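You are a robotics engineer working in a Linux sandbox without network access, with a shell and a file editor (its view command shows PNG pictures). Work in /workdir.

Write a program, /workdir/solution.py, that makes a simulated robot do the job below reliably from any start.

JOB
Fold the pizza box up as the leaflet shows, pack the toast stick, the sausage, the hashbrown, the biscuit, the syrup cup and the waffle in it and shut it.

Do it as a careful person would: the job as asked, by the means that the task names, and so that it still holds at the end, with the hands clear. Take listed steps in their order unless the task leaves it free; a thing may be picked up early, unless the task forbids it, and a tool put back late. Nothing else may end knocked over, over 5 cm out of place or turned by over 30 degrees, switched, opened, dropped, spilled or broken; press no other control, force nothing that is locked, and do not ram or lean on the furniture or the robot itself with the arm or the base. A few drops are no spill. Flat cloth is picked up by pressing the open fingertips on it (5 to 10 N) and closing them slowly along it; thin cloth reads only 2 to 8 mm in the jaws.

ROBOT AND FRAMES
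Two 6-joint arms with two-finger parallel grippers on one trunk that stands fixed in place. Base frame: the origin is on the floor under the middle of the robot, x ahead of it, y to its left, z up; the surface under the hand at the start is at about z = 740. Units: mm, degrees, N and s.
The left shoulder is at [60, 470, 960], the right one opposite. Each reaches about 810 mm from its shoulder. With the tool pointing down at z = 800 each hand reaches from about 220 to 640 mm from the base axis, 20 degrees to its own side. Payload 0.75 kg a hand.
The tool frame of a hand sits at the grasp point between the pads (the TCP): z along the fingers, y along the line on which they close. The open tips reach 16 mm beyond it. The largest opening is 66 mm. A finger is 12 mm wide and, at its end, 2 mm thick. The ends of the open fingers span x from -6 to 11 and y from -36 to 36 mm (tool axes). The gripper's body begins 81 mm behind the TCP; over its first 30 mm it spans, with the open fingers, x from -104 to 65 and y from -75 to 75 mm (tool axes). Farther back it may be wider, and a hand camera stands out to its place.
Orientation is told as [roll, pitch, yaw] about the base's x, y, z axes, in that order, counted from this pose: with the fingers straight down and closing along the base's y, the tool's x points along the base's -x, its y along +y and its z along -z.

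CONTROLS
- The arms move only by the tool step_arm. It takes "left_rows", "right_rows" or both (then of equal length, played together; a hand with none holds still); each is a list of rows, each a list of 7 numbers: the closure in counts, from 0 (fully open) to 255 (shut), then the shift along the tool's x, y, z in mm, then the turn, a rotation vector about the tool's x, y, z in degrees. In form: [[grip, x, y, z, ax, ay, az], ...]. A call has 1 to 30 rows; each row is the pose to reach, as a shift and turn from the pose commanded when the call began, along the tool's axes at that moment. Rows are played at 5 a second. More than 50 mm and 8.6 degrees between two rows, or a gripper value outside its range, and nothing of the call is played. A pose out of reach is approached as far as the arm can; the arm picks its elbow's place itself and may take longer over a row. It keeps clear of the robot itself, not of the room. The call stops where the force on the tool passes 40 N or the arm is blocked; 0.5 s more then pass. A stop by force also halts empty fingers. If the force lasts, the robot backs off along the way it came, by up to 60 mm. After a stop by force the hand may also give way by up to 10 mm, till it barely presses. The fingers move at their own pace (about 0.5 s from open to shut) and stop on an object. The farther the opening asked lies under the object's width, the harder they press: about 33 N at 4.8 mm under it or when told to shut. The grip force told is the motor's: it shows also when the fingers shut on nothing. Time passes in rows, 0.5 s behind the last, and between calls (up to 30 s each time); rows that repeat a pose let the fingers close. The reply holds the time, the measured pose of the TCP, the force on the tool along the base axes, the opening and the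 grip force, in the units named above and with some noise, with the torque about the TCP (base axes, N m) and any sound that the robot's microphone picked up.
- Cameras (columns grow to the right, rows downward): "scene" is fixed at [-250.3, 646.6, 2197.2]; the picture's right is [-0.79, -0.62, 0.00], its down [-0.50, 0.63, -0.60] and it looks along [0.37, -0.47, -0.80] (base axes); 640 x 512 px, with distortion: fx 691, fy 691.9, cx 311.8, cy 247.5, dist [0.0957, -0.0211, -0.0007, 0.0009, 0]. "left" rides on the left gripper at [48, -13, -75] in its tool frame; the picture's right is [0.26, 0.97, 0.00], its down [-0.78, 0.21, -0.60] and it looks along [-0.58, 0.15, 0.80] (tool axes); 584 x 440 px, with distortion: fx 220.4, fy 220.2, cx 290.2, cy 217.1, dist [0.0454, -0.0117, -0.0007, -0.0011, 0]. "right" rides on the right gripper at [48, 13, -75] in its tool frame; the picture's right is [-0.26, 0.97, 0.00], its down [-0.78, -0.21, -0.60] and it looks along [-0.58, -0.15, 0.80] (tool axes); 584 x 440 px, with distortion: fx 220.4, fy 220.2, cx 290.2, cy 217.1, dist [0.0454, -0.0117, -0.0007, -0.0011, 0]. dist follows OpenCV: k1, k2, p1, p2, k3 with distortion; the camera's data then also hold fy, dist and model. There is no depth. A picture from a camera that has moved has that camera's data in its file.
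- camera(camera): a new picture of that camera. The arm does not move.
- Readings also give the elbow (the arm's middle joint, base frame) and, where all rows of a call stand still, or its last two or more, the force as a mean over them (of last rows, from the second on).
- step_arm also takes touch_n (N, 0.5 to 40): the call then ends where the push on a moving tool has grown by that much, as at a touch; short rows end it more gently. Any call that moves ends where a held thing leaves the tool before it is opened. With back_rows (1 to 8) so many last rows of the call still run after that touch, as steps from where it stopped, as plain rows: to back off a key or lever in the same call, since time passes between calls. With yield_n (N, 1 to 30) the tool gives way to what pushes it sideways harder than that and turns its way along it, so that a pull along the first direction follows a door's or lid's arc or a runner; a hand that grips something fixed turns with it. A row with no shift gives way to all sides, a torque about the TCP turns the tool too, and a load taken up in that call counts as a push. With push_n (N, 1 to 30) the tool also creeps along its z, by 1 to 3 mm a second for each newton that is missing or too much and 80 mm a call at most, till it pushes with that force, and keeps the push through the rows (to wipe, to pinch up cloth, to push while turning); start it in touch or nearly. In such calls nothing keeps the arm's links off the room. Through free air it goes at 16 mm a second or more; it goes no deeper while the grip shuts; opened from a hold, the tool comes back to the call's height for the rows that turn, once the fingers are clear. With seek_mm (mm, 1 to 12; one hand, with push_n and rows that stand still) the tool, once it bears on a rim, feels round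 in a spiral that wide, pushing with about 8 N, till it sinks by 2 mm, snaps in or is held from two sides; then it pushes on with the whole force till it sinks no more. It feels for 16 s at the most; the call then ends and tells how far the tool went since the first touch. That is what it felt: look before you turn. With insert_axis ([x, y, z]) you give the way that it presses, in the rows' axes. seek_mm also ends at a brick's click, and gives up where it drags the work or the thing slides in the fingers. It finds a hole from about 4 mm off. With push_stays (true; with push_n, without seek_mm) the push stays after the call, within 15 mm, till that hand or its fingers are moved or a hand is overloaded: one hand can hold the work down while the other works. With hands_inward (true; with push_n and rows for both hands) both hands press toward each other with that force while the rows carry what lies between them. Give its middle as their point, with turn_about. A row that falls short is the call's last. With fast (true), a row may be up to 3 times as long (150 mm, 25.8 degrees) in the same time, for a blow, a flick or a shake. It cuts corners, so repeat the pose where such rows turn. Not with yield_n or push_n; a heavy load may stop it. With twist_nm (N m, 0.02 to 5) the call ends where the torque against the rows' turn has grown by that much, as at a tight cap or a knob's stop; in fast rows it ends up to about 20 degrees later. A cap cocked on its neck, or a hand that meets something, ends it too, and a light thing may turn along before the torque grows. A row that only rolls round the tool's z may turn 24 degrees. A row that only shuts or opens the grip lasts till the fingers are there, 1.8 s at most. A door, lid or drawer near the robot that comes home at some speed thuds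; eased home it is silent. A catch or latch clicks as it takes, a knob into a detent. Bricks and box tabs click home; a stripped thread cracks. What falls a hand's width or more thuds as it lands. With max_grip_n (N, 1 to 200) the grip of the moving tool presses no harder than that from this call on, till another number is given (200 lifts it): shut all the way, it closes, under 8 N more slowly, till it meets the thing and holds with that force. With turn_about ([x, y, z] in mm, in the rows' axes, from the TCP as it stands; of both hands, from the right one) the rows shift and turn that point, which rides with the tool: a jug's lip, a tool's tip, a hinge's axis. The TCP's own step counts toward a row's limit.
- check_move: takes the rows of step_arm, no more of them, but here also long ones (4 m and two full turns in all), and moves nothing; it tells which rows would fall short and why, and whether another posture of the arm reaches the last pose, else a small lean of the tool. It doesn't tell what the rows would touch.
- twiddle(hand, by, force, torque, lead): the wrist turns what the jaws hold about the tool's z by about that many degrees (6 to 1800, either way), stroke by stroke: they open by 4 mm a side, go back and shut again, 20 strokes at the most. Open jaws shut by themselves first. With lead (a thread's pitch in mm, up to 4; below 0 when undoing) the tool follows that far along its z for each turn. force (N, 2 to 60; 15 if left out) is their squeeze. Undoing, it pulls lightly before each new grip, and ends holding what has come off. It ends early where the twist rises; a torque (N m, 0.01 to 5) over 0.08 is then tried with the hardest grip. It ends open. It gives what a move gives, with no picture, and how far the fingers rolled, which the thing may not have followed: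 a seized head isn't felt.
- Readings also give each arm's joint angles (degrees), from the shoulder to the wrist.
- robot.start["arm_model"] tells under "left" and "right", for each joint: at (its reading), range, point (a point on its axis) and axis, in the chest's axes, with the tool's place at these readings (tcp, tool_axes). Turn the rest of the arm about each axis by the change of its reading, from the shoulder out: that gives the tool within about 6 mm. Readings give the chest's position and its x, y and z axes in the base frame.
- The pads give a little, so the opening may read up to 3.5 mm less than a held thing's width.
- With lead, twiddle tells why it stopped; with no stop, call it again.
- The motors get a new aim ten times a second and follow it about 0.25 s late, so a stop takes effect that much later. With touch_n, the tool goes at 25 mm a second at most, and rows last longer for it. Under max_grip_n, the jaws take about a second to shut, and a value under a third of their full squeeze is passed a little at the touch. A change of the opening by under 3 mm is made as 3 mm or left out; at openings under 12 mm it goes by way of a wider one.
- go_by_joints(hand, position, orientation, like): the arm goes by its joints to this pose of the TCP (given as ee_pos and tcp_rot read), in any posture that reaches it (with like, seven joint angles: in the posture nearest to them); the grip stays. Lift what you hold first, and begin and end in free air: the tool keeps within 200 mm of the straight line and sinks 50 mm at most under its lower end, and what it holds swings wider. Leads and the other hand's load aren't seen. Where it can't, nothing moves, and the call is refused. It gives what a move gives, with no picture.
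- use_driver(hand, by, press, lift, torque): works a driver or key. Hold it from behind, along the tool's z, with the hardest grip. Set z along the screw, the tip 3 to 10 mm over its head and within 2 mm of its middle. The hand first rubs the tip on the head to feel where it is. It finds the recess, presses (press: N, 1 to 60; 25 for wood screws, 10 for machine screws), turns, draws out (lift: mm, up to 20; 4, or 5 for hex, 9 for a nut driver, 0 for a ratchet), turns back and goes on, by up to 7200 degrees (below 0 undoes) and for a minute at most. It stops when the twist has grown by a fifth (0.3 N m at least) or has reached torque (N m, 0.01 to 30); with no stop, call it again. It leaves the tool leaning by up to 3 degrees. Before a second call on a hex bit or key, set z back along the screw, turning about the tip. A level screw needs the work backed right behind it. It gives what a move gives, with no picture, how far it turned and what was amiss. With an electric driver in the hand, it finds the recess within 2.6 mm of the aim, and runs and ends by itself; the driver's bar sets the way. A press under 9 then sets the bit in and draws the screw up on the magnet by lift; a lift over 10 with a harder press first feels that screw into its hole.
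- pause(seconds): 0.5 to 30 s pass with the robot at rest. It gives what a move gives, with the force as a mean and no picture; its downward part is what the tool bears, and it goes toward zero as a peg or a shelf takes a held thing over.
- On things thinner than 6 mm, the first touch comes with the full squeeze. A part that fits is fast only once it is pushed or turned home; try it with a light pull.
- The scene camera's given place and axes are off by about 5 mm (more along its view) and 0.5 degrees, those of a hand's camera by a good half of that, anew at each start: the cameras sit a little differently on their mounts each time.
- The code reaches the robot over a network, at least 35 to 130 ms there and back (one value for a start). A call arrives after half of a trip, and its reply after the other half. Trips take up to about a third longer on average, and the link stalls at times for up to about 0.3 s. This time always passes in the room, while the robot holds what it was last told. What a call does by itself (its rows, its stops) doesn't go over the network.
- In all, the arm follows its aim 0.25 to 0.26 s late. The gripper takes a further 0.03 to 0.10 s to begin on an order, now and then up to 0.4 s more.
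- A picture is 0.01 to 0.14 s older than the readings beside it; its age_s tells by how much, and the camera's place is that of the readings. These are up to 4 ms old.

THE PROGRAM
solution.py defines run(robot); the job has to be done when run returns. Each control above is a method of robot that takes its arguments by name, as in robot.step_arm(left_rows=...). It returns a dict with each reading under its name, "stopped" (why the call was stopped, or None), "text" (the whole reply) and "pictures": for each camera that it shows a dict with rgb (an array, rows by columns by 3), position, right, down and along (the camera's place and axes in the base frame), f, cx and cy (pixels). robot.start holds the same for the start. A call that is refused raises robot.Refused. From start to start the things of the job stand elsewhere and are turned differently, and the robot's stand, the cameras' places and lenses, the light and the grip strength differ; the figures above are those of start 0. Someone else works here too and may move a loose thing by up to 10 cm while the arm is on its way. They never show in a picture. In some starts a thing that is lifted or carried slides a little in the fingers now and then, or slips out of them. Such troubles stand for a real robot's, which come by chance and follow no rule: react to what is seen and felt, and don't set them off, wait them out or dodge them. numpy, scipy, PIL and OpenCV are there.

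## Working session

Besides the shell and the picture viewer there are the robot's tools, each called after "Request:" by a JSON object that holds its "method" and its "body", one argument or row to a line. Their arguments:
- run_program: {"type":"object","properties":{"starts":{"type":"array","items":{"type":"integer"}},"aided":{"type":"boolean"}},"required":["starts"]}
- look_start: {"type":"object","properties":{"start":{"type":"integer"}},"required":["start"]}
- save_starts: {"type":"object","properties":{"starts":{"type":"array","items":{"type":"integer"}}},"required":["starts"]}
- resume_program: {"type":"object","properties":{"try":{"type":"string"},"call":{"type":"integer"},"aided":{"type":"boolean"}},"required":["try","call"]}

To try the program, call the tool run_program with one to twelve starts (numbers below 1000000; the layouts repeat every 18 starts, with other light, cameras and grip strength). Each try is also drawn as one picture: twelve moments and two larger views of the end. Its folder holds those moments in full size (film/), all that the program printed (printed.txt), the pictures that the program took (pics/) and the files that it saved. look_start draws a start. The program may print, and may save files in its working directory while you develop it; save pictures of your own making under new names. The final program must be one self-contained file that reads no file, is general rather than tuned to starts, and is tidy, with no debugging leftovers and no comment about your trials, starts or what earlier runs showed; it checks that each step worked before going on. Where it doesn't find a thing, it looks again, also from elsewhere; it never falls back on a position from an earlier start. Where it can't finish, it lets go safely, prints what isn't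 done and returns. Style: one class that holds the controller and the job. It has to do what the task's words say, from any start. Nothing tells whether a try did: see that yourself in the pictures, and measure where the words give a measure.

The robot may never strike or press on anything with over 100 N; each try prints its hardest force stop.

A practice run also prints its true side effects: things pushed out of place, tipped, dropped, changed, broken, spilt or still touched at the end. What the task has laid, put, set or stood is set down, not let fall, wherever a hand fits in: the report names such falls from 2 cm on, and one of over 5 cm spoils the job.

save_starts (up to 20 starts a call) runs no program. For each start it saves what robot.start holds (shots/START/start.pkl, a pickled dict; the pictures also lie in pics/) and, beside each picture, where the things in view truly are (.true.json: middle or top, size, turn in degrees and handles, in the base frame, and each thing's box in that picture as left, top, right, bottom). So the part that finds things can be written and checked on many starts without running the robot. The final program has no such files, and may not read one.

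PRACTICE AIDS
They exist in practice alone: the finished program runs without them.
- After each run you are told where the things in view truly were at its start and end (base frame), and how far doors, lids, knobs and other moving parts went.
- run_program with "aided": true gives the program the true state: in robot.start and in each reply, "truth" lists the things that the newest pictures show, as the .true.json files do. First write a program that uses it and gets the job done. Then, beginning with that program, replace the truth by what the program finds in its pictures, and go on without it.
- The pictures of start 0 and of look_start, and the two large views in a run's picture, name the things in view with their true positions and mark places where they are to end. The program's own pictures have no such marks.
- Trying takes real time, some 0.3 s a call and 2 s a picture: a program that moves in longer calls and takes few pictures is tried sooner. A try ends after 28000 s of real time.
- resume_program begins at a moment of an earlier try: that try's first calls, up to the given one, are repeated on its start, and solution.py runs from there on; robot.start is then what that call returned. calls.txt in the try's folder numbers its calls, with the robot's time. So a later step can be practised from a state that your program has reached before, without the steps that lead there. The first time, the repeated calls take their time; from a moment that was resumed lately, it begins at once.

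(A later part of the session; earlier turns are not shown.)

```bash
cd /workdir; cat src/d_fold.py
```

```text
    # ------------------------------------------------------------------ folding

    def opening(self, hand="right"):
        return self.reading[hand + "_width"]

    def fingertips(self, hand, sense):
        """Where the pinning fingertip and the working one are."""
        tip, tool = self.pose(hand)
        half = tool[:, 1] * sense * self.opening(hand) / 2
        return tip - half, tip + half

    @staticmethod
    def spanning(pinning, working, down, sense):
        """The pose and opening with the fingertips at two points and the fingers about along `down`."""
        across = unit(working - pinning)
        along = unit(down - across * (down @ across))
        return ((pinning + working) / 2, np.array([np.cross(across * sense, along), across * sense, along]).T,
                np.linalg.norm(working - pinning))

    def crease(self, name, along):
        """A crease that lies on the table, with the hand's easiest way of standing astride it."""
        parent, (x, y), axis, _ = PANELS[name]
        y -= 3.4 * (name == "inner")
        origin, out = self.at(*vec(x, y, 0) + np.abs(axis) * along), self.way(*np.cross(Z, axis))
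        tilts = (0, 10, -10, 18, -18) if self.angle(name) > FLAT else (0,)
        aside = np.cross(Z, out) * 19 * (name in ("inner", "flap"))  # centres the gripper's body between the walls
        options = [Crease(origin + aside * sense, out, sense, tilt, lean)
                   for sense in (1, -1) for tilt in tilts for lean in (STEEPEST, 36, 24)]
        return min(options, key=lambda crease: abs(crease.tilt) / 3 - 4 * crease.lean + self.strain(
            "right", [self.astride(crease, 5, CARD, lean, 50) for lean in np.linspace(-5, crease.lean, 7)]))

    @staticmethod
    def astride(crease, inset, height, lean, width):
        """The pose with one fingertip that far inside a crease and that high, the other outside it."""
        lean = turn(np.cross(crease.out, Z) * lean)
        across, along = lean @ crease.out, lean @ turn(crease.out * crease.tilt) @ -Z
        side = np.cross(across * crease.sense, along)
        lift = TIP_THICKNESS * max(across[2], 0) + TIP_WIDTH / 2 * abs(side[2])
        return (crease.origin - crease.out * inset + Z * (height + lift) + across * width / 2,
                np.array([side, across * crease.sense, along]).T, width)

    def inset(self, crease):
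        """How far inside the crease the pinning fingertip is."""
        return (crease.origin - self.fingertips("right", crease.sense)[0]) @ crease.out

    def pin(self, crease, inset):
        """Feels for the table with one fingertip and pins the card with the other; returns the lean at
        which the first just clears the table."""
        low = OPEN * np.sin(np.radians(5))
        self.press("right", self.astride(crease, inset, low, -5, OPEN), 12)
        table = self.fingertips("right", crease.sense)[1][2]
        self.bear("right", [self.astride(crease, inset, CARD, lean, OPEN) for lean in (-2.6, 0)], -Z * PIN)
        card = self.fingertips("right", crease.sense)[0][2]
        self.tell(f"table {table - TABLE:.2f} card {card - table:.2f}")
        return np.degrees((table + 0.6 - card) / (OPEN - 4))

    def pinned(self, crease, inset, steps, push=PIN, pull=0.0, tighter=0.0, speed=7.0):
        """With one fingertip pressed on the card, goes through these leans and openings. A pull inward
        takes the squeeze off that fingertip, so that it doesn't slide."""
        self.bear("right", [(*self.astride(crease, inset, CARD, lean, width)[:2], width - tighter)
                            for lean, width in steps], -Z * push - crease.out * pull, speed)

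    def follow(self, crease, inset):
        """The crease where it lies now that the card has gone along with the pinning fingertip."""
        shift = (self.fingertips("right", crease.sense)[0] + crease.out * inset - crease.origin) * [1, 1, 0]
        self.state[BOX][:2] += (crease.out * (shift @ crease.out))[:2]
        self.force["right"][:2] = self.load["right"][:2]
        return crease._replace(origin=crease.origin + shift)

    def pinch(self, crease, inset, lean, span, length, push):
        """Shuts the jaws from that span on; tells whether they stop at the panel's edge. A steep
        panel doesn't stop them: it rises along the outer finger."""
        while span > inset + 0.35 * length:
            self.pinned(crease, inset, [(lean, span - 5 * (lean > 20))] * 2, push, pull=2, tighter=10, speed=60)
            self.tell(f"pinch {span:.1f} inset {self.inset(crease):.1f}")
            if self.opening() > span - 8:
                return True
            span = self.opening() - 1
        return False

    def roll(self, crease, inset, leans, length, push):
        """The outer fingertip, which holds the panel's edge, lifts it as the hand rolls over the pinning one."""
        held = self.opening()
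        angle = np.arccos(min((held - inset) / length, 1))
        ahead = angle + np.arcsin(inset / length * np.sin(np.radians(leans)))
        spans = held + length * (np.cos(ahead) - np.cos(angle)) - inset * (1 - np.cos(np.radians(leans)))
        self.pinned(crease, inset, zip(leans, spans), push, pull=2, tighter=10, speed=60)
        self.peek(f"rolled {leans[-1]:.0f} {spans[-1]:.1f} inset {self.inset(crease):.1f}")

    def raise_panel(self, name, crease, length):
        """Takes a low panel's edge with one fingertip and rolls it up; one that gets steep is shut farther."""
        angle = self.angle(name)
        inset, level = min(OPEN - 4 - length * np.cos(np.radians(angle)), 16), -1.5
        self.move("right", self.astride(crease, inset, 12, level if angle > FLAT else -5, OPEN), speed=15)
        self.settle("right")
        if angle > FLAT:
            self.press("right", self.astride(crease, inset, CARD, level, OPEN), PIN)
            self.squeeze, push = 8.5, PIN + 2
        else:
            level = self.pin(crease, inset) - 0.4  # the fingertip holds best at the very foot of the edge
            self.squeeze, push = 13.0, PIN + 9
            self.pinned(crease, inset, [(level, OPEN)] * 2, push)
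        inset = self.inset(crease)
        self.disturb(name, min(angle + 24, 60))
        lean, steep = level, True
        if self.pinch(crease, inset, level, inset + length * np.cos(np.radians(angle)), length, push):
            lean = crease.lean
            start = [level + 1, level + 3] if angle > FLAT else np.linspace(level + 0.3, 1, 5)
            self.roll(crease, inset, np.r_[start, np.linspace(3.5, lean, 12)], length, push)
            steep = angle > 15 and not self.pinch(crease, inset, lean, self.opening() - 1, length, push)
        if steep and angle > 15:
            self.squeeze = 12.0
            self.pinned(crease, inset, [(max(lean, 20), inset + 6), (crease.lean, 0.67 * inset + 2)], 12,
                        tighter=6, speed=4)
            self.peek("leant")
            self.pinned(crease, inset, [(crease.lean * 0.65, inset + 12), (0, inset + 32)], 8, speed=7)
        else:
            self.pinned(crease, inset, [(max(lean - 5, level), (self.opening() + OPEN) / 2),
                                        (max(lean - 12, level), OPEN), (level, OPEN)], 11, speed=60)
        return self.follow(crease, inset)

    @staticmethod
    def reaching(inset, angle):
        """The lean and opening that put the outer fingertip on a panel that stands at that angle."""
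        a, radius = np.radians(angle), 0.7 * inset
        out = inset + TIP_THICKNESS + radius * np.cos(a) + CARD / 2 * np.sin(a)
        up = radius * np.sin(a) - CARD / 2 * (1 + np.cos(a))
        return np.degrees(np.arctan2(up, out)), np.hypot(out, up) - TIP_THICKNESS

    def flatten(self, name, crease, length, last):
        """Pins the card as far inside a raised panel as the jaws span, and holds the panel bent over to an angle."""
        inset = min(length + 4, OPEN - length * np.cos(np.radians(self.angle(name))) - 6)
        self.move("right", self.astride(crease, inset, 60, -1, OPEN), self.astride(crease, inset, 8, -1, OPEN), speed=15)
        self.settle("right")
        self.press("right", self.astride(crease, inset, CARD, -1, OPEN), PIN)
        inset = self.inset(crease)
        self.disturb(name, lasting(last, HOLD))
        sweep = [self.reaching(inset, angle) for angle in np.linspace(85, last, 7)]
        self.squeeze = 15.0
        self.pinned(crease, inset, sweep, PIN + 3, speed=6)
        self.peek(f"swept {last:.0f} inset {inset:.1f} {self.inset(crease):.1f}")
        self.call("pause", seconds=HOLD)
        self.pinned(crease, inset, sweep[-2::-1] + [(0, OPEN)], 8, speed=6)
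        return self.follow(crease, inset)

    def stand_up(self, name, along):
        """Raises a flat panel and bends it over so far that it springs back to about upright."""
        length, wanted, least, last = STANDING[name.split()[-1]]
        bent = False
        for count in range(9):
            inset = 18 + 1.3 * excess(self.state[FOLD[name]] - 38)  # so that the camera sees the panel's inner face
            hover = self.astride(self.crease(name, along), inset, 62, 0, OPEN)
            self.travel("right", *hover, height=TABLE + (62 if count else 110))
            try:
                self.look()
            except Failed:
                self.relocate()
                self.travel("right", *hover)
            angle, crease = self.angle(name), self.crease(name, along)
            self.log("crease", name, along, crease.sense, crease.tilt, crease.lean, round(angle))
            if angle >= least:
                return
            if angle < 45:
                crease = self.raise_panel(name, crease, length)
            else:
                last = min(last + bent * min((wanted - angle) / 0.65, 12), 175)
                crease, bent = self.flatten(name, crease, length, last), True
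            inset, width = self.inset(crease), self.width["right"]
            self.move("right", self.astride(crease, inset, 8, 0, width),
                      self.astride(crease, inset + (OPEN - width) / 2, 14, 0, OPEN), speed=15)
        raise Failed(f"the {name} panel doesn't stand")

    def retreat(self, hand):
        """Stops pressing, lets go, turns the hand upright over its lower fingertip and lifts it clear."""
        self.squeeze = 200.0
        tip, tool = self.pose(hand)
        self.aim[hand], self.effort[hand], self.width[hand] = self.joints(hand), np.zeros(6), self.opening(hand)
        half = tool[:, 1] * np.copysign(0.5, tool[2, 1])
        lower, wide = tip - half * self.opening(hand) + Z * 4, np.clip(self.opening(hand) + 15, 30, OPEN)
        upright = turn(unit(np.cross(tool[:, 2], -Z)) * max(np.degrees(np.arccos(-tool[2, 2])) - 8, 0))
        if not self.reaches(hand, tip + Z * 95, upright @ tool, 2):
            upright = np.eye(3)
        self.move(hand, (tip + Z, tool), (tip + Z * 2.5, tool), (tip + Z * 4, tool), (lower + half * wide, tool, wide),
                  speed=4)
        tip = lower + upright @ half * wide
        self.move(hand, (tip, upright @ tool), (tip + Z * excess(TABLE + 95 - tip[2]), upright @ tool), speed=20)

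    def withdraw(self, hand):
        """Lets go and draws the hand back along its fingers."""
        tip, tool = self.pose(hand)
        self.aim[hand], self.effort[hand] = self.joints(hand), np.zeros(6)
        width = min(self.opening(hand) + 25 * (self.opening(hand) > 0.8), OPEN)
        self.move(hand, (tip, tool, width))
        with suppress(Failed):
            self.move(hand, (tip - tool[:, 2] * 65, tool), speed=12)

    def let_go(self):
        """Frees both hands from whatever they hold or touch."""
        for hand in HANDS:
            tip = self.pose(hand)[0]
            self.trim[hand] = np.zeros(6)
            if tip[2] < TABLE + 65 and self.opening(hand) > 0.8:
                self.retreat(hand)
            elif np.linalg.norm(tip - PARKED[hand]) > 30:
                self.withdraw(hand)

    def attempt(self, step, *arguments, tries=6):
        """Does a step; where it goes wrong, lets go, finds the box anew and tries again."""
        for count in range(tries):
            try:
                if count:
                    self.relocate()
                return step(*arguments)
            except Failed as trouble:
                self.log("RETRY", step.__name__, trouble)
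                self.let_go()
                if count == tries - 1:
                    raise

    def fold_all(self, fold, cost, ways):
        """Folds some panels, the easiest first; a way is a panel's name and where to work on it."""
        tried = dict.fromkeys(ways, 0)

        def fold_easiest():
            left = list(tried)
            way = left[self.make_room(*[lambda spot, way=way: cost(*way, spot) + 8 * tried[way] for way in left])]
            tried[way] += 1
            fold(*way)
            return way[0]

        while tried:
            done = self.attempt(fold_easiest)
            tried = {way: count for way, count in tried.items() if way[0] != done}
            self.mark(done.replace(" ", "_"))

    def ear_cost(self, name, corner, spot):
        pin = spot(corner[0] * 76, corner[1] * 60)
        return self.upright_cost(pin, 140) + 5 * excess(40 - on_map(self.support, pin))

    def fold_ear(self, name, corner):
        """One fingertip pins the floor near the corner while the hand turns and shuts the ear against it.

        The other fingertip leads its finger: a push at the ear's top would lean the wall in and run the ear aground.
        """
        s, e = corner

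        def pose(sense, heading, width, height=0.0):
            cos, sin = np.cos(np.radians(heading)), np.sin(np.radians(heading))
            pinning = self.at(s * 76, e * 66, CARD + height)
            lead = np.interp(heading, [-20, 25], [0.24, 0]) * self.way(-s * cos, -e * sin, 0)
            return self.spanning(pinning, pinning + unit(self.way(-s * sin, e * cos, 0.07)) * width, lead - Z, sense)

        sweep = ((-58, OPEN), (-27, 60), (-8, 53), (14, 35), (33, 18), (52, CARD + 2))
        pose = partial(pose, min((1, -1), key=lambda sense: self.strain("right", [pose(sense, *step) for step in sweep])))
        self.travel("right", *pose(*sweep[0], 62))
        self.settle("right", tries=2)
        self.move("right", pose(*sweep[0], 8), speed=14)
        self.press("right", pose(*sweep[0]), PIN + 3)
        self.disturb(name, 74 + 8 * (e > 0))
        self.state[FOLD[PANELS[name][0]]], yaw = 77, self.state[BOX][2]
        self.squeeze = 20.0
        self.bear("right", [pose(*step) for step in sweep[1:]], -Z * (PIN + 3))
        self.peek("ear over")
        if e > 0:
            self.call("pause", seconds=HOLD)
        self.bear("right", [pose(45, 30), pose(40, OPEN)], -Z * 12, speed=9)
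        self.peek("ear free")
        self.move("right", pose(40, OPEN, 10), pose(40, OPEN, 70), speed=25)
        self.relocate()
        if self.state[FOLD[name]] < 50 or abs(self.state[BOX][2] - yaw) > 8:
            raise Failed(f"the {name} isn't folded in")
        self.assume(name, 74 + 8 * (e > 0), 4)
```

```bash
cd /workdir; cat src/e_walls.py
```

```text
    # ------------------------------------------------------------------ the front wall

    def outside(self, sense, slant, y, z, lean, width):
        """The left hand's pose with its outer fingertip there, leaning out over the front wall and along it."""
        axes = turn(self.way(-lean, 0, 0)) @ turn(self.way(0, -slant, 0))
        across, along = axes @ self.way(0, 1, 0), axes @ -Z
        return (self.at(0, y, z) - across * width / 2,
                np.array([np.cross(across * sense, along), across * sense, along]).T, width)

    def holding_floor(self, height=0.0):
        """The right hand's pose with both fingertips on the back of the floor."""
        return self.at(0, -62, CARD + 1.5 + height), self.tool((0, 0.4, -1), (-1, 0, 0)), 56.0

    def front_cost(self, spot):
        """The cost of working on the front wall with the left hand, while the right one holds the floor."""
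        wall = spot(0, 101.5)
        ahead, toward = spot(0, 102.5) - wall, SHOULDER["left"][:2] - wall
        reach = np.linalg.norm(toward, axis=1)
        bearing = np.degrees(np.arctan2(ahead[:, 0] * toward[:, 1] - ahead[:, 1] * toward[:, 0], (ahead * toward).sum(1)))
        return (0.4 * excess(reach - 540) + 2 * excess(reach - 690) + 1.2 * excess(np.abs(bearing - 35) - 8)
                + 2 * excess(BEAM + 105 - np.minimum(wall[:, 0], spot(0, -100)[:, 0] + 10))
                + 3 * excess(15 - on_map(self.room, spot(0, 175))) + 3 * excess(25 - on_map(self.support, spot(0, 165))))

    def survey_left(self):
        """Learns how the left hand and its camera sit, from views of the box's front."""
        toward = (self.at(0, 100, 0) - SHOULDER["left"]) * [1, 1, 0]
        out, pictures = unit(toward), []
        for back, side, lean, yaw, height in ((150, 0, 10, 0, 170), (110, 50, 30, 60, 160), (110, -10, 30, -60, 160),
                                              (50, 20, 38, -90, 150), (50, 20, 38, 90, 150)):
            tip = SHOULDER["left"] + out * min(np.linalg.norm(toward) - back, 560 + 3.3 * lean) + np.cross(Z, out) * side
            tool = turn(np.cross(out, Z) * lean) @ turn(Z * (np.degrees(np.arctan2(out[1], out[0])) + yaw)) @ DOWN
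            self.travel("left", vec(max(tip[0], BEAM + 130), tip[1], TABLE + height), tool, height=0)
            pictures.append(self.shoot("left"))
        self.calibrate(pictures)

    def fold_front(self):
        """The left hand raises the front wall, rolls the inner wall over the ears and clamps the two together."""
        def arc(radius, angle):
            a = np.radians(angle)
            return 101.5 + radius * np.cos(a), 1.5 + radius * np.sin(a), 33 + 9 * (angle / 90) ** 2, OPEN

        rise = [arc(*place) for place in ((49, 16), (47, 30), (46, 45), (46, 60), (46, 72), (45.5, 82), (45, 88))]
        over = [(103, 39, 45, OPEN), (103, 32, 48, OPEN)] + [(103, 32, 48, width) for width in (48, 40, 34, 29, 25)]

        def cost(sense, slant):
            return (self.strain("left", [self.outside(sense, slant, *step) for step in [arc(60, 0)] + rise + over])
                    + abs(slant) / 2 + excess(BEAM + 105 + 1.7 * slant - self.at(0, 100, 0)[0]) / 2)

        sense, slant = min(product((1, -1), range(-16, 25, 4)), key=lambda way: cost(*way))
        self.log("front", sense, slant, cost(sense, slant))
        if cost(sense, slant) == np.inf:
            raise Failed("the left hand can't reach the front wall")
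        outside = partial(self.outside, sense, slant)
        self.travel("left", *outside(175, 80, 33, OPEN))
        self.look("left")
        self.travel("right", *self.holding_floor(12))
        self.disturb("front", 90)
        self.disturb("inner", 180)
        self.settle("right")
        self.press("right", self.holding_floor(), 18)
        held = self.pose("right")[0] - self.at(0, 0, 0)

        def fingertip():
            """Where the outer fingertip is from the wall's crease; the box is where the right hand holds it."""
            self.state[BOX][:2] = (self.pose("right")[0] - held)[:2]
            return self.local(self.fingertips("left", sense)[1])[1:] - [101.5, 1.5]

        def go(step):
            fingertip()
            self.move("left", outside(*step), speed=4)
            self.tell(f"go {np.round(step)} {fingertip() + [101.5, 1.5]}", "left")

        def slip_under():
            for y in np.arange(165, 149, -3.0):
                self.move("left", (*outside(y, low, 33, OPEN), -Z), speed=3)
                self.tell(f"feel {y} {fingertip()}", "left")
                if fingertip()[0] + 101.5 > y + 3.5:
                    return False
            return True

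        self.move("left", outside(190, 60, 33, OPEN), outside(174, 10, 33, OPEN), speed=14)
        self.settle("left")
        self.press("left", outside(171, 1.2, 33, OPEN), 7)
        low = fingertip()[1] + 2
        for count in range(4):
            self.move("left", outside(169, low + 0.5, 33, OPEN), speed=4)
            if slip_under():
                break
            for angles in ((0, 2, 4, 7), (10, 14, 18), (23, 28, 33), (38, 43, 48)):
                radius = np.linalg.norm(fingertip())
                self.move("left", *[(*outside(*arc(radius, a)), turn(self.way(a, 0, 0)) @ self.way(0, -7, 2))
                                    for a in angles], speed=5)
                self.tell(f"lift {fingertip()}", "left")
            self.move("left", *[outside(*arc(*place)) for place in ((64, 35), (68, 20), (69, 6))], speed=6)
        else:
            raise Failed("the front wall doesn't come up")
        for step in rise + rise[-1:]:
            go(step)
            self.strive("left")
        self.peek("up")
        self.squeeze = 16.0
        self.effort["left"][:] = 0
        for step, down in zip(over, (3, 4, 3, 4, 6, 8, 10)):
            fingertip()
            self.move("left", (*outside(*step), self.way(0, -4, -down)), speed=2)
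            self.tell(f"over {step} {fingertip() + [101.5, 1.5]}", "left")
        self.latch_front(outside, sense)

    def latch_front(self, outside, sense):
        """The right hand pushes the inner wall's foot to the slots; the left one presses it down till its tabs click."""
        pushing = partial(self.pushing, -X, 0, width=44.0)
        self.move("right", self.holding_floor(4), speed=3)
        self.tell("let go", "left")
        self.move("right", self.holding_floor(55), pushing(54, 56, 42), speed=14)
        self.settle("right")
        for y, z in ((58, 39), (66, 30), (76, 23), (86, 19), (90, 17)):
            self.move("right", (*pushing(y, z, 42), self.way(0, np.interp(y, [56, 90], [0, 4]), 0)), speed=4)
            self.tell(f"push {y} {z}")
        self.squeeze, pull = 22.0, 4.0
        clamp = outside(103, 32, 48, 22)[:2]
        for push in (10, 14, 18, 22, 25, 28, 31, 33, 33, 33):
            self.move("left", (*clamp, 0, self.way(0, -pull, -push)), speed=1)
            self.grip("left", 0, rows=5)
            astray = self.local(self.fingertips("left", sense)[1])[1] - 105
            self.tell(f"press {push} pull {pull:.1f} astray {astray:.1f}", "left")
            pull = np.clip(pull + 0.4 * astray, 2, 10)
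            if self.clicks >= 2:
                break
        self.squeeze = 8.0
        self.move("left", (*clamp, 0, self.way(0, -2, -3)), speed=1)
        self.tell("eased", "left")
        self.move("right", pushing(76, 22, 42), speed=4)
        self.move("right", pushing(26, 62, 42), speed=14)
        self.move("left", outside(105, 32, 48, 34), outside(108, 32, 48, 45), speed=1.5)
        self.tell("loose", "left")
        self.move("left", outside(135, 75, 45, 50), speed=12)

    # ------------------------------------------------------------------ the lid

    def lid_pose(self, back, lid):
        """The lid's rotation and shift with the back wall and the lid folded that far."""
        state = self.state.copy()
        state[LID] = back, lid
        return panel_poses(state)["lid"]

    def back_cost(self, spot):
        """The cost of holding the tray with the left hand while the right one works on the lid."""
        reach = np.linalg.norm(spot(0, 20) - SHOULDER["left"][:2], axis=1)
        return (0.3 * excess(reach - 580) + 2 * excess(reach - 690) + 2 * excess(BEAM + 110 - spot(0, 20)[:, 0])
                + 3 * excess(90 - on_map(self.support, spot(0, 0)))
                + self.upright_cost(spot(88, -80), 0) + self.upright_cost(spot(-88, -80), 90)
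                + np.minimum(*(self.upright_cost(spot(s * 92, 65), 90) + self.upright_cost(spot(s * 92, -330), 80)
                               for s in (1, -1))))

    def pin_tray(self):
        """The left hand presses both fingertips on the floor or, where it can't reach that, on the front wall's top."""
        def pose(sense, place, lean, yaw, height=0.0):
            return (self.at(*place) + Z * height,
                    turn(Z * yaw) @ turn(self.way(-lean, 0, 0)) @ self.tool(-Z, X * sense), OPEN)

        def cost(way):
            strain = self.strain("left", [pose(*way, 70), pose(*way)])
            if strain == np.inf:
                return strain
            middles, radii = arm_balls("left", inverse("left", *pose(*way)[:2]), OPEN)
            gap = min(clearance(middles[6:], radii[6:], walls), (middles[:, 2] - radii)[12:].min() - TABLE - 22)
            return strain + 3 * excess(9 - gap) + abs(way[3]) / 10 + way[1][1] / 5 + 1.6 * way[1][2]

        walls = self.solids(["front", "inner", *SIDES])
        way = min([*product((1, -1), product((-20, 0, 20), (22, 34, 46), [CARD + 2]), (22, 30, 38), range(-30, 31, 10)),
                   *product((1, -1), [(0, 98, 58)], (25, 35, 45), (-5, 0, 5))], key=cost)
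        self.log("pin tray", way)
        self.travel("left", *pose(*way, 12))
        self.settle("left")
        self.press("left", pose(*way), 20 if way[1][2] < 10 else 12)
        return partial(pose, *way)

    def tuck_ear(self, side):
        """Squeezes a back ear toward its side wall, so that it no longer sticks out over the back wall."""
        s = SIDES[side]

        def pose(sense, angle, radius, height=0.0):
            cos, sin = np.cos(np.radians(angle)), np.sin(np.radians(angle))
            behind = self.at(s * (96.5 - radius * sin + 3 * cos), -98 - radius * cos - 3 * sin, 12 + height)
            outside = self.at(s * np.interp(angle, [80, 160], [120, 108]), -57, 12 + height)
            return self.spanning(behind + unit(outside - behind) * min(np.linalg.norm(outside - behind), OPEN),
                                 behind, -Z, sense)

        sweep = ((45, 24), (80, 27), (110, 31), (135, 35), (163, 38))
        pose = partial(pose, min((1, -1), key=lambda sense: self.strain("right", [pose(sense, *step) for step in sweep])))
        self.travel("right", *pose(*sweep[0], 55))
        self.settle("right")
        self.move("right", pose(*sweep[0]), speed=9)
        self.peek("behind ear")
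        self.squeeze = 15.0
        self.move("right", *[pose(*step) for step in sweep[1:]], speed=5)
        self.peek("tucked")
        self.call("pause", seconds=HOLD)
        self.move("right", *[pose(*step) for step in sweep[-2:0:-1]], speed=8)
        self.move("right", pose(*sweep[1], 60), speed=20)
        self.peek("ear free")
        self.state[FOLD[side + " back ear"]] = 92

    def raise_back(self):
        """Takes a wing between the fingers and bends first the back wall and then the lid, so that the lid stays up."""
        def pose(s, sense, back, lid, width=0.0, height=0.0):
            rotation, shift = self.lid_pose(back, lid)
            return (rotation @ vec(s * 90.5, -262, 22 + height) + shift,
                    rotation @ turn(X * 45) @ turn(Y * -3 * s) @ turn(Z * 90 * sense) @ DOWN, width)

        start = self.state[LID]
        up = list(np.linspace(start + [8, 3], (86, 3), 9))
        over = list(np.linspace(up[-1], (34, 58), 6)[1:])
        way = min(product((1, -1), (1, -1)), key=lambda way: self.strain(
            "right", [pose(*way, *angles) for angles in [start] + up + over]))
        self.log("wing", way, self.strain("right", [pose(*way, *angles) for angles in [start] + up + over]))
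        pose = partial(pose, *way)
        self.travel("right", *pose(*start, 40, 45))
        self.settle("right")
        self.move("right", pose(*start, 40), speed=12)
        self.squeeze = 14.0
        self.grip("right", 0, rows=5)
        self.peek("wing held")
        if not 0.8 < self.opening() < 5:
            raise Failed("the wing isn't between the fingers")
        self.expect_lid(35, 30)
        for swing in (up, over):
            for angles in swing:
                self.move("right", pose(*angles), speed=8)
                self.strive("right")
            self.call("pause", seconds=HOLD)
        self.move("right", pose(40, 40), pose(42, 26), speed=8)
        self.peek("lowered")
        self.grip("right", 30, rows=2)
        self.peek("let go")
        tip, tool, _ = pose(42, 26)
        self.move("right", (tip - tool[:, 2] * 70, tool), speed=15)
        self.peek("lid free")

    def lid_angle(self):
        """How far the lid has turned from the table; it is shut at 180."""
        return self.state[FOLD["back"]] + self.state[FOLD["lid"]]

    def expect_lid(self, back, lid):
        self.state[LID] = back, lid
        self.forget(LID, [5, 15])
        self.forget(BOX, [6, 6, 2])

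    def pushing(self, closing, yaw, y, z, lean, width=0.0):
        """A hand's pose with its tip there, leaning back from it and then turned by a yaw."""
        return self.at(0, y, z), turn(Z * yaw) @ turn(self.way(lean, 0, 0)) @ self.tool(-Z, closing), width

    def push_lid(self, speed, **poses):
        """Takes the lid one step on. It gives way easily, unless it is caught on something."""
        tracks = {hand: self.track(hand, [pose], speed) for hand, pose in poses.items()}
        rows = max(map(len, tracks.values()))
        self.play({hand: self.track(hand, [pose], speed, least=rows) for hand, pose in poses.items()})
        miss = np.linalg.norm(self.pose("right")[0] - poses["right"][0])
        self.peek(f"push {self.local(poses['right'][0])[1:]} miss {miss:.1f}", "left")
        if miss > 5 and np.linalg.norm(self.reading["right_contact_force"]) > 12:
            raise Failed("the lid is caught")

    def shut_lid(self):
        """The right hand pushes the lid over and down, while the left one tucks the flap in behind the front wall.

        The push begins at the lid's crease and sets the back wall upright first: else the wings catch on the back ears.
        """
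        rotation, shift = self.lid_pose(*self.state[LID])
        _, rear, top = self.local(rotation @ vec(0, -346, 0) + shift)
        arc = [(-101.5 - 66 * np.cos(np.radians(a)), 1.5 + 66 * np.sin(np.radians(a)), np.interp(a, [45, 92], [60, 42]))
               for a in np.linspace(np.clip(self.state[FOLD["back"]] + 10, 33, 70), 93, 6)]
        approach = [(min(rear, arc[0][0]) - 40, 80, arc[0][2]), (arc[0][0] - 22, arc[0][1] + 2, arc[0][2])]
        over = arc + [(-84, 77, 35), (-57, 88, 25)]
        down = [(-20, 93, 20), (-8, 84, 20), (1, 76, 20), (6, 69, 20), (8, 55, 20)]
        tuck = [(135, 140), (112, 135), (79, 108), (82, 86), (85, 68), (88, 66)]
        ways = [(closing, yaw) for closing in (Y, -Y) for yaw in range(-45, 16, 15)]
        pushing = partial(self.pushing, *min(ways, key=lambda way: abs(way[1]) / 2 + self.strain(
            "right", [self.pushing(*way, *step) for step in approach + over + down], alone=True)))
        closing, yaw, lean = min(product((Y, -Y), range(-45, 46, 15), (-48, -40)), key=lambda way: abs(way[1]) / 3 + way[2] + self.strain(
            "left", [self.pushing(*way[:2], *place, way[2]) for place in tuck + [(105, 32)]], alone=True))
        guiding = partial(self.pushing, closing, yaw, lean=lean)
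        self.log("shut", pushing.args, closing, yaw, lean, self.lid_angle(), self.strain("right", [pushing(*step) for step in approach + over + down], alone=True), self.strain("left", [guiding(*place) for place in tuck + [(105, 32)]], alone=True))
        self.squeeze = 10.0
        self.travel("left", *guiding(*tuck[0]))
        self.move("left", guiding(130, 60), guiding(116, 32), speed=14)
        self.settle("left")
        self.move("left", guiding(106, 32), speed=4)
        self.travel("right", *pushing(*approach[0]), height=TABLE + min(top, 200) + 40)
        self.move("right", pushing(*approach[1]), speed=10)
        self.settle("right", tries=2)
        self.peek("behind", "left")
        self.expect_lid(80, 60)
        for step in over:
            self.push_lid(6, right=pushing(*step))
        self.move("left", guiding(135, 45), guiding(*tuck[0]), guiding(*tuck[1]), speed=14)
        self.push_lid(4, right=pushing(*down[0]))
        for hand in HANDS:
            self.settle(hand, tries=2)
        self.snap("left", "before")
        self.move("left", guiding(*tuck[2]), speed=4)
        self.settle("left", tries=2)
        self.snap("left", "tucked"); self.tell("tucked", "left")
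        for step, place in zip(down[1:], tuck[3:]):
            self.push_lid(3, right=pushing(*step), left=guiding(*place))
            self.tell("guide", "left")
        self.snap("left", "in")
        self.move("left", guiding(110, 76), guiding(140, 110), speed=8)
        self.peek("left off", "left")
        self.press("right", pushing(*down[-1]), 6)
        self.peek("pressed", "left")
        self.call("pause", seconds=HOLD)
        self.move("right", pushing(8, 70, 20), speed=3)
        self.peek("eased", "left")
        self.move("right", pushing(-20, 160, 20), speed=15)
        self.peek("released", "left")
        self.expect_lid(88, 91)
```

```bash
cd /workdir; cat src/f_food.py src/x_job.py
```

```text
    # ------------------------------------------------------------------ finding the foods

    def solids(self, panels=CREASES, foods=()):
        """These panels and foods as slabs: axes, middles, sizes and corner radii."""
        poses, slabs = panel_poses(self.state), []
        for name in panels:
            low, high = np.min(PANELS[name][3], 0), np.max(PANELS[name][3], 0)
            rotation, shift = poses[name]
            slabs.append((rotation, rotation @ vec(*(low + high) / 2, CARD / 2) + shift, vec(*high - low, CARD), 0))
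        for name in foods:
            pose, (size, corner, *_) = self.things[name], THINGS[name]
            slabs.append((turn(Z * pose[3]), pose[:3] + Z * size[2] / 2, size, corner))
        return [np.array(part, float) for part in zip(*slabs)]

    def ground(self, place):
        """The height of what lies under a place: the box's floor, the board or the table."""
        if np.abs(self.local(vec(*place[:2], 0))[:2]).max() < 98:
            return TABLE + CARD
        board, size = self.things["board"], THINGS["board"].size
        return TABLE + size[2] * (outline_distance((vec(*place[:2], 0) - board[:3]) @ turn(Z * board[3]), size, 0) < 0)

    @staticmethod
    def colours(rgb, blur):
        """A picture's redness, yellowness and brightness."""
        red, green, blue = cv2.split(np.log(cv2.GaussianBlur(rgb.astype(np.float32), (0, 0), blur) + 8))
        return np.stack([red - green, green - blue, green], -1)

    def match(self, name, picture, near, span):
        """The best match, within a span of a place, of a thing that lies at that place's height: score and pose."""
        size, corner, tint, grain, gloss = THINGS[name]
        tint = tint - SHEEN * gloss * (picture["name"] in HANDS)
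        scale = 5.0 if name == "board" else 2.5 if span > 200 else 1.25
        half = int(np.hypot(*size[:2]) / 2 / scale) + 5
        origin = near[:2] - span - half * scale
        view = self.top_view(picture, near[2] + size[2] - (9 if name == "sausage" else 2), origin,
                             [2 * (span + half * scale)] * 2, scale)
        colours = np.minimum(self.colours(view, 1.6 / scale) - self.wood[picture["name"]], [0.24, 0.5, 9])
        alike, wooden = (np.exp(-0.5 * ((miss / spread) ** 2).sum(-1)) for miss, spread in (
            (colours - tint, (0.075, 0.2, 0.45)), (colours, (0.06, 0.09, 0.3))))
        alike *= 1 - wooden
        rough = np.abs(self.colours(view, 1.2 / scale) - self.colours(view, 4 / scale))[..., 2]
        rough = cv2.GaussianBlur(rough, (0, 0), 6 / scale)[half:-half, half:-half]
        unlike = 0.25 * excess(np.abs(np.log((rough + 0.01) / (grain + 0.01))) - 0.45) * (name != "board")
        grid = np.stack(np.meshgrid(*[np.arange(-half, half + 1) * scale] * 2, indexing="ij"), -1)
        best = (-np.inf,)
        for yaw in np.arange(0, symmetry(name), 3 if symmetry(name) > 15 else 15):
            distance = outline_distance(grid @ turn(Z * yaw)[:2, :2], size, corner)
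            inside = np.clip(0.5 - distance / scale, 0, 1) * (distance > -28)
            rim = (distance > 1) & (distance < 5 + 2 * scale)
            score = cv2.matchTemplate(np.float32(alike), np.float32(inside / inside.sum() - rim / rim.sum()),
                                      cv2.TM_CCORR) - unlike
            row, column = np.unravel_index(score.argmax(), score.shape)
            best = max(best, (score.max(), yaw, row, column))
        score, yaw, row, column = best
        return score, vec(*origin + (vec(row, column) + half) * scale, near[2], yaw)

    def sight(self, name, picture, near, span):
        """Looks for a food in a picture, about a place; notes where it lies and tells whether it was seen."""
        score, pose = self.match(name, picture, vec(*near[:2], self.ground(near)), span)
        if pose[2] != self.ground(pose):
            score, pose = self.match(name, picture, vec(*pose[:2], self.ground(pose)), 25)
        self.spotted(name, picture, score, pose)
        seen = score > max(0.2, *(self.match(other, picture, pose, 25)[0] for other in PACKING if other != name))
        if seen:
            self.things[name] = pose
        return seen

    def sight_closely(self, hand, name, near):
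        """Looks for a food under a hand. Glare may hide it, so the hand also looks from a little aside."""
        tip, tool = forward(hand, self.aim[hand])
        inward = unit((SHOULDER[hand] - tip) * [1, 1, 0])
        for aside in (0 * Z, 45 * inward + 10 * Z, 25 * inward + 45 * np.cross(Z, inward) + 25 * Z):
            if aside.any():
                self.move(hand, (tip + aside, tool))
            if self.sight(name, self.shoot(hand), near, 125):
                return
        if not self.sight(name, self.shoot("scene"), near, 125):
            raise Failed(f"the {name} isn't where it was")

    def survey_foods(self, names):
        """Finds the board and these foods anywhere within reach: with the scene camera, else with the left hand's."""
        for hand in HANDS:
            self.park(hand)
        picture, middle = self.shoot("scene"), vec(470, 20, TABLE)
        self.forget(BOX, [6, 6, 2])
        self.observe(picture)
        self.things["board"] = self.match("board", picture, middle, 330)[1]
        missing = [name for name in names if not self.sight(name, picture, middle, 380)]
        tray, board = self.at(0, 0, 0), self.things["board"][:3]
        for place in (tray, (tray + board) / 2, board):
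            if missing:
                self.overlook(place)
                picture = self.shoot("left")
                missing = [name for name in missing if not self.sight(name, picture, place, 190)]
        if missing:
            raise Failed(f"the {missing[0]} can't be found")

    def overlook(self, place):
        """Brings the left hand's camera over a place, or as near to it as it gets."""
        radial = (place - SHOULDER["left"]) * [1, 1, 0]
        tip = SHOULDER["left"] + unit(radial) * np.clip(np.linalg.norm(radial) + 15, 330, 625)
        heading = np.degrees(np.arctan2(radial[1], radial[0]))
        self.travel("left", vec(max(tip[0], BEAM + 90), tip[1], TABLE + 150),
                    turn(Z * heading) @ turn(Y * -16) @ DOWN, OPEN)

    # ------------------------------------------------------------------ packing

    @staticmethod
    def holding(name, pose, grip, height=0.0):
        """The hand's pose when it holds a food: turned about it, leaning along it and rolled across it."""
        (yaw, lean, roll), (_, width, thickness) = grip, THINGS[name].size
        tool = turn(Z * (pose[3] + yaw)) @ turn(X * roll) @ turn(Y * lean) @ DOWN
        lowest = 4 + abs(lean) / 14 + abs(tool[2, 1]) * width / 2
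        return pose[:3] + Z * (thickness / 2 + height) + tool[:, 2] * (thickness / 2 - lowest) / -tool[2, 2], tool

    def grips(self, hand, name, pose, spare):
        """For each lean, a hand's cheapest grip on a food at a pose, with its cost. The jaws are that much
        wider than the food."""
        solids = self.solids(foods=[other for other in PACKING if other != name])
        width = THINGS[name].size[1]
        rolls = np.array([0, 1, -1] if symmetry(name) > 15 else [0]) * min(350 / width, 13)

        def cost(grip):
            tip, tool = self.holding(name, pose, grip)
            strain = self.strain(hand, [(tip, tool), (vec(*tip[:2], CARRY + 4), tool)], alone=True)
            if strain == np.inf:
                return strain
            gap = clearance(*arm_balls(hand, inverse(hand, tip, tool), min(width + spare, OPEN)), solids)
            return strain / 2 + abs(grip[1]) / 4 + 35 * bool(grip[2]) + 6 * excess(2 - gap) + 15 * excess(-3 - gap)

        return {lean: min((cost(grip), grip) for grip in product(range(0, 360, symmetry(name)), [lean], rolls))
                for lean in (0, 12, -12, 22, -22, 32, -32, 40)}

    @staticmethod
    def core(name, pose):
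        """Balls that fill a food at a pose: their middles and their radius."""
        length, width, height = THINGS[name].size
        return pose[:3] + Z * height / 2 + np.outer([-1, 0, 1], turn(Z * pose[3])[:, 0] * (length - width) / 2), width / 2

    def stopovers(self, name):
        """Free poses between the arms, where one can set a food down for the other."""
        length, width, _ = THINGS[name].size
        solids = self.solids(foods=[other for other in PACKING if other != name])
        places = sorted(product(range(280, 600, 30), range(-240, 241, 30)),
                        key=lambda place: max(np.hypot(*(place - SHOULDER[hand][:2])) for hand in HANDS))
        found = []
        for place, yaw in product(places, range(0, symmetry(name), 45)):
            pose, axes = vec(*place, self.ground(place), yaw), turn(Z * yaw)
            corners = [pose[:3] + axes @ vec(a * (length / 2 + 4), b * (width / 2 + 14), 0) for a, b in product((1, -1), (1, -1))]
            firm = pose[2] > TABLE or min(on_map(self.room, np.array(corners)).min(), on_map(self.support, np.array(corners)).min() - 25) > 0
            if firm and all(self.ground(corner) == pose[2] for corner in corners) and clearance(*self.core(name, pose), solids) > 14:
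                found.append(pose)
                if len(found) == 30:
                    break
        return found

    def slot(self, name):
        return vec(*self.at(*PACKING[name], CARD), self.state[BOX][2] + 90)

    def plan_transfer(self, name, waiting):
        """The cheapest way of bringing a food to its place, or to a stopover from which it can be brought there.
        There is none while another waiting food lies in that place."""
        def grips(pose, spare):
            return {hand: self.grips(hand, name, pose, spare) for hand in HANDS}

        def best(takes, puts, goal):
            return min((Transfer(cost + puts[hand][lean][0], name, hand, grip, puts[hand][lean][1], goal)
                        for hand in HANDS for lean, (cost, grip) in takes[hand].items()), key=lambda plan: plan.cost)

        if any(clearance(*self.core(name, self.slot(name)), self.solids((), [other])) < 3 for other in waiting if other != name):
            return Transfer(np.inf, name, *[None] * 4)
        takes, puts = grips(self.things[name], 16), grips(self.slot(name), 7)
        plans = [best(takes, puts, self.slot(name))]
        if plans[0].cost > 40 + sum(min(cost for hand in HANDS for cost, _ in ways[hand].values()) for ways in (takes, puts)):
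            for pose in self.stopovers(name):
                there = grips(pose, 16)
                first = best(takes, there, pose)
                plans.append(first._replace(cost=first.cost + 40 + best(there, puts, pose).cost))
        return min(plans, key=lambda plan: plan.cost)

    def next_transfer(self, names):
        """The plan for the first of these foods that is easy to pack, else for the easiest."""
        plans = []
        for name in names:
            plans.append(self.plan_transfer(name, names))
            if plans[-1].cost < 190:
                break
        plan = min(plans, key=lambda plan: plan.cost)
        if plan.cost == np.inf:
            raise Failed(f"the {plan.name} is out of reach")
        return plan

    def pick_up(self, plan):
        """Takes a food, unless the hand's camera shows that it doesn't lie where the plan has it; tells which."""
        name, hand = plan.name, plan.hand
        expected, width = self.things[name], THINGS[name].size[1]
        tip, tool = self.holding(name, expected, plan.take)
        self.travel(hand, vec(*tip[:2], CARRY + 4), tool, OPEN, height=CARRY + 4)
        self.sight_closely(hand, name, expected)
        pose = self.things[name]
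        pose[3] = expected[3] + wrap(pose[3] - expected[3], symmetry(name)) * (symmetry(name) > 15)
        holding = partial(self.holding, name, pose, plan.take)
        if np.linalg.norm(pose[:3] - expected[:3]) > 12 or abs(pose[3] - expected[3]) > 10 or not self.reaches(hand, *holding(), 1):
            return False
        self.move(hand, (*holding(45), min(width + 18, OPEN)), holding(26), speed=12)
        self.settle(hand)
        self.move(hand, holding(), speed=7)
        self.settle(hand, tries=2)
        self.squeeze = 4.0
        self.grip(hand, 0, rows=6)
        self.tell("gripped " + name, hand)
        if abs(self.opening(hand) - width) > 8:
            raise Failed(f"the {name} isn't between the fingers")
        self.carrying = True
        return True

    def carry(self, hand, pose, name, grip):
        """Brings the food that a hand holds over a pose, sets it down there and rises."""
        holding = partial(self.holding, name, pose, grip)
        tip, tool = holding()
        self.travel(hand, vec(*tip[:2], CARRY), tool, height=CARRY)
        self.move(hand, holding(55), holding(30), speed=12)
        self.settle(hand)
        self.move(hand, holding(1.5), speed=6)
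        self.settle(hand, tries=2)
        self.tell("lowered " + name, hand)
        self.carrying, self.things[name] = False, pose
        self.grip(hand, min(self.opening(hand) + 8, OPEN), rows=3)
        self.move(hand, holding(26), speed=7)
        self.move(hand, holding(55), (*holding(CARRY - pose[2]), OPEN), speed=15)

    def transfer(self, plan):
        """Carries a food to its place in the box or to a stopover, and sees where it has come to lie; tells
        whether it was set down. On trouble, a food that is still held goes back to where it came from."""
        _, name, hand, take, put, goal = plan
        if not self.pick_up(plan):
            return False
        origin = self.things[name]
        try:
            self.move(hand, self.holding(name, origin, take, 20), speed=7)
            self.carry(hand, goal, name, put)
        except Failed:
            if self.carrying and self.opening(hand) > THINGS[name].size[1] - 10:
                self.carry(hand, origin, name, take)
            raise
        finally:
            self.carrying = False
        self.sight_closely(hand, name, goal)
        return True

    def packed(self, name, tolerance):
        """Whether a food lies that near to its place, and clear of where the wings and the flap go."""
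        pose, (size, corner, *_) = self.things[name], THINGS[name]
        axes = turn(Z * (pose[3] - self.state[BOX][2]))[:2, :2]
        extent = np.abs(axes) @ (vec(*size[:2]) / 2 - corner) + corner
        return (np.linalg.norm(pose[:2] - self.slot(name)[:2]) < tolerance
                and np.all(np.abs(self.local(pose[:3])[:2] + [0, 8]) + extent < [84, 94]))

    def pack(self):
        """Packs the foods one by one. Before each, the box and the waiting foods are looked for anew."""
        tries, laid = dict.fromkeys(PACKING, 0), set()

        def waiting():
            return [name for name in PACKING if name not in laid or not self.packed(name, 10 if tries[name] < 4 else 25)]

        def pack_next():
            self.survey_foods(waiting())
            if waiting():
                plan = self.next_transfer(waiting())
                self.log("plan", round(plan.cost), plan.name, plan.hand, vec(*plan.take), vec(*plan.put), self.local(plan.goal[:3]))
                tries[plan.name] += 1
                laid.discard(plan.name)
                if self.transfer(plan):
                    laid.add(plan.name)
            if not waiting():
                self.park("right")
                self.overlook(self.at(0, 0, 0))
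                picture = self.shoot("left")
                for name in PACKING:
                    self.sight(name, picture, self.things[name], 30)

        while waiting():
            if max(tries[name] for name in waiting()) > 6:
                raise Failed(f"the {max(waiting(), key=tries.get)} isn't packed")
            self.attempt(pack_next, tries=4)

    # ------------------------------------------------------------------ the job

    def get_ready(self):
        """Clears the view, finds the blank and maps the table."""
        first = dict(self.reading["pictures"]["scene"], name="scene")
        for hand in HANDS:
            self.anchor(hand)
        self.play({hand: self.track(hand, [(PARKED[hand], DOWN)], 45) for hand in HANDS})
        picture = self.shoot("scene")
        self.find_blank(picture)
        self.learn_colours([picture])
        self.observe(picture)
        self.map_table([picture, dict(first, rgb=tinted(first["rgb"], self.gains["scene"]))])

    def survey_right(self):
        """Learns how the right hand and its camera sit, from views of the blank."""
        pictures = []
        for (x, y, z), along, yaw in (((-20, -300, 130), (0, 0, -1), 10), ((-20, -200, 130), (0, -0.3, -1), 80),
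                                      ((-50, -60, 130), (0.3, 0, -1), 0), ((0, -60, 130), (0, 0.3, -1), -70),
                                      ((-90, -120, 70), (0, 0, -1), 90)):
            tip = self.at(x, y, z)
            self.travel("right", tip + X * excess(BEAM + 110 - tip[0]), self.tool(along, turn(Z * yaw) @ Y), height=0)
            pictures.append(self.shoot("right"))
        self.calibrate(pictures)

    def fold_sides(self):
        self.fold_all(self.stand_up, self.crease_cost, [(side, along) for side in SIDES for along in (-60, 0, 65)])

    def fold_ears(self):
        self.relocate()
        self.fold_all(self.fold_ear, self.ear_cost, [
            (f"{side} {end} ear", (s, e)) for side, s in SIDES.items() for end, e in (("front", 1), ("back", -1))])

    def fold_front_wall(self):
        self.fold_all(self.stand_up, self.crease_cost, [("inner", 0)])
        self.attempt(self.close_front, tries=4)

    def close_front(self):
        self.make_room(self.front_cost)
        for side in SIDES:  # a grip sets the side wall upright
            self.shift(side, self.state[BOX].copy())
        self.relocate()
        self.park("right")
        if "left" not in self.wood:
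            self.survey_left()
        self.mark("ready")
        self.fold_front()
        self.relocate()
        if self.clicks < 2 or self.angle("front") < 75:
            raise Failed("the front wall's tabs aren't in their slots")

    def fold_wings(self):
        self.fold_all(self.stand_up, self.crease_cost,
                      [(side + " wing", along) for side in SIDES for along in (-225, -265, -305)])
        self.fold_all(self.stand_up, self.crease_cost, [("flap", 0)])

    def fold_back(self):
        self.make_room(self.back_cost)
        self.travel("right", self.at(0, -200, 150 + 130 * (self.lid_angle() > 15)), self.tool(-Z, Y))
        pinning = self.pin_tray()
        if self.lid_angle() < 15:
            for side in SIDES:
                self.tuck_ear(side)
        self.raise_back()
        self.move("left", pinning(8), speed=4)
        self.move("left", pinning(75), speed=20)
        self.relocate()
        if self.lid_angle() < 35:
            raise Failed("the lid doesn't stay up")

    def shut(self):
        self.park("right")
        self.shut_lid()
        self.relocate()
        if self.lid_angle() < 172:
            raise Failed("the lid doesn't stay shut")

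    def run(self):
        """Does the steps in turn; where one can't be done, says what is left."""
        steps = [("finding the blank", self.get_ready),
                 ("looking at the blank", partial(self.attempt, self.survey_right, tries=2)),
                 ("folding the side walls", self.fold_sides),
                 ("folding the ears", self.fold_ears),
                 ("folding the front wall", self.fold_front_wall),
                 ("folding the wings and the flap", self.fold_wings),
                 ("raising the back wall and the lid", partial(self.attempt, self.fold_back, tries=3)),
                 ("packing the foods", self.pack),
                 ("shutting the lid", partial(self.attempt, self.shut, tries=3))]
        for count, (_, step) in enumerate(steps):
            if count < getattr(self, "stage", 0): continue  # dev
            try:
                step()
                self.stage = count + 1; self.mark(f"stage{count + 1}")
            except (Failed, self.robot.Refused) as trouble:
                with suppress(Failed, self.robot.Refused):
                    self.let_go()
                print(f"Stopped because {trouble}. Not done: " + ", ".join(name for name, _ in steps[count:]) + ".")
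                return
        print("The box is folded, packed and shut.")
```

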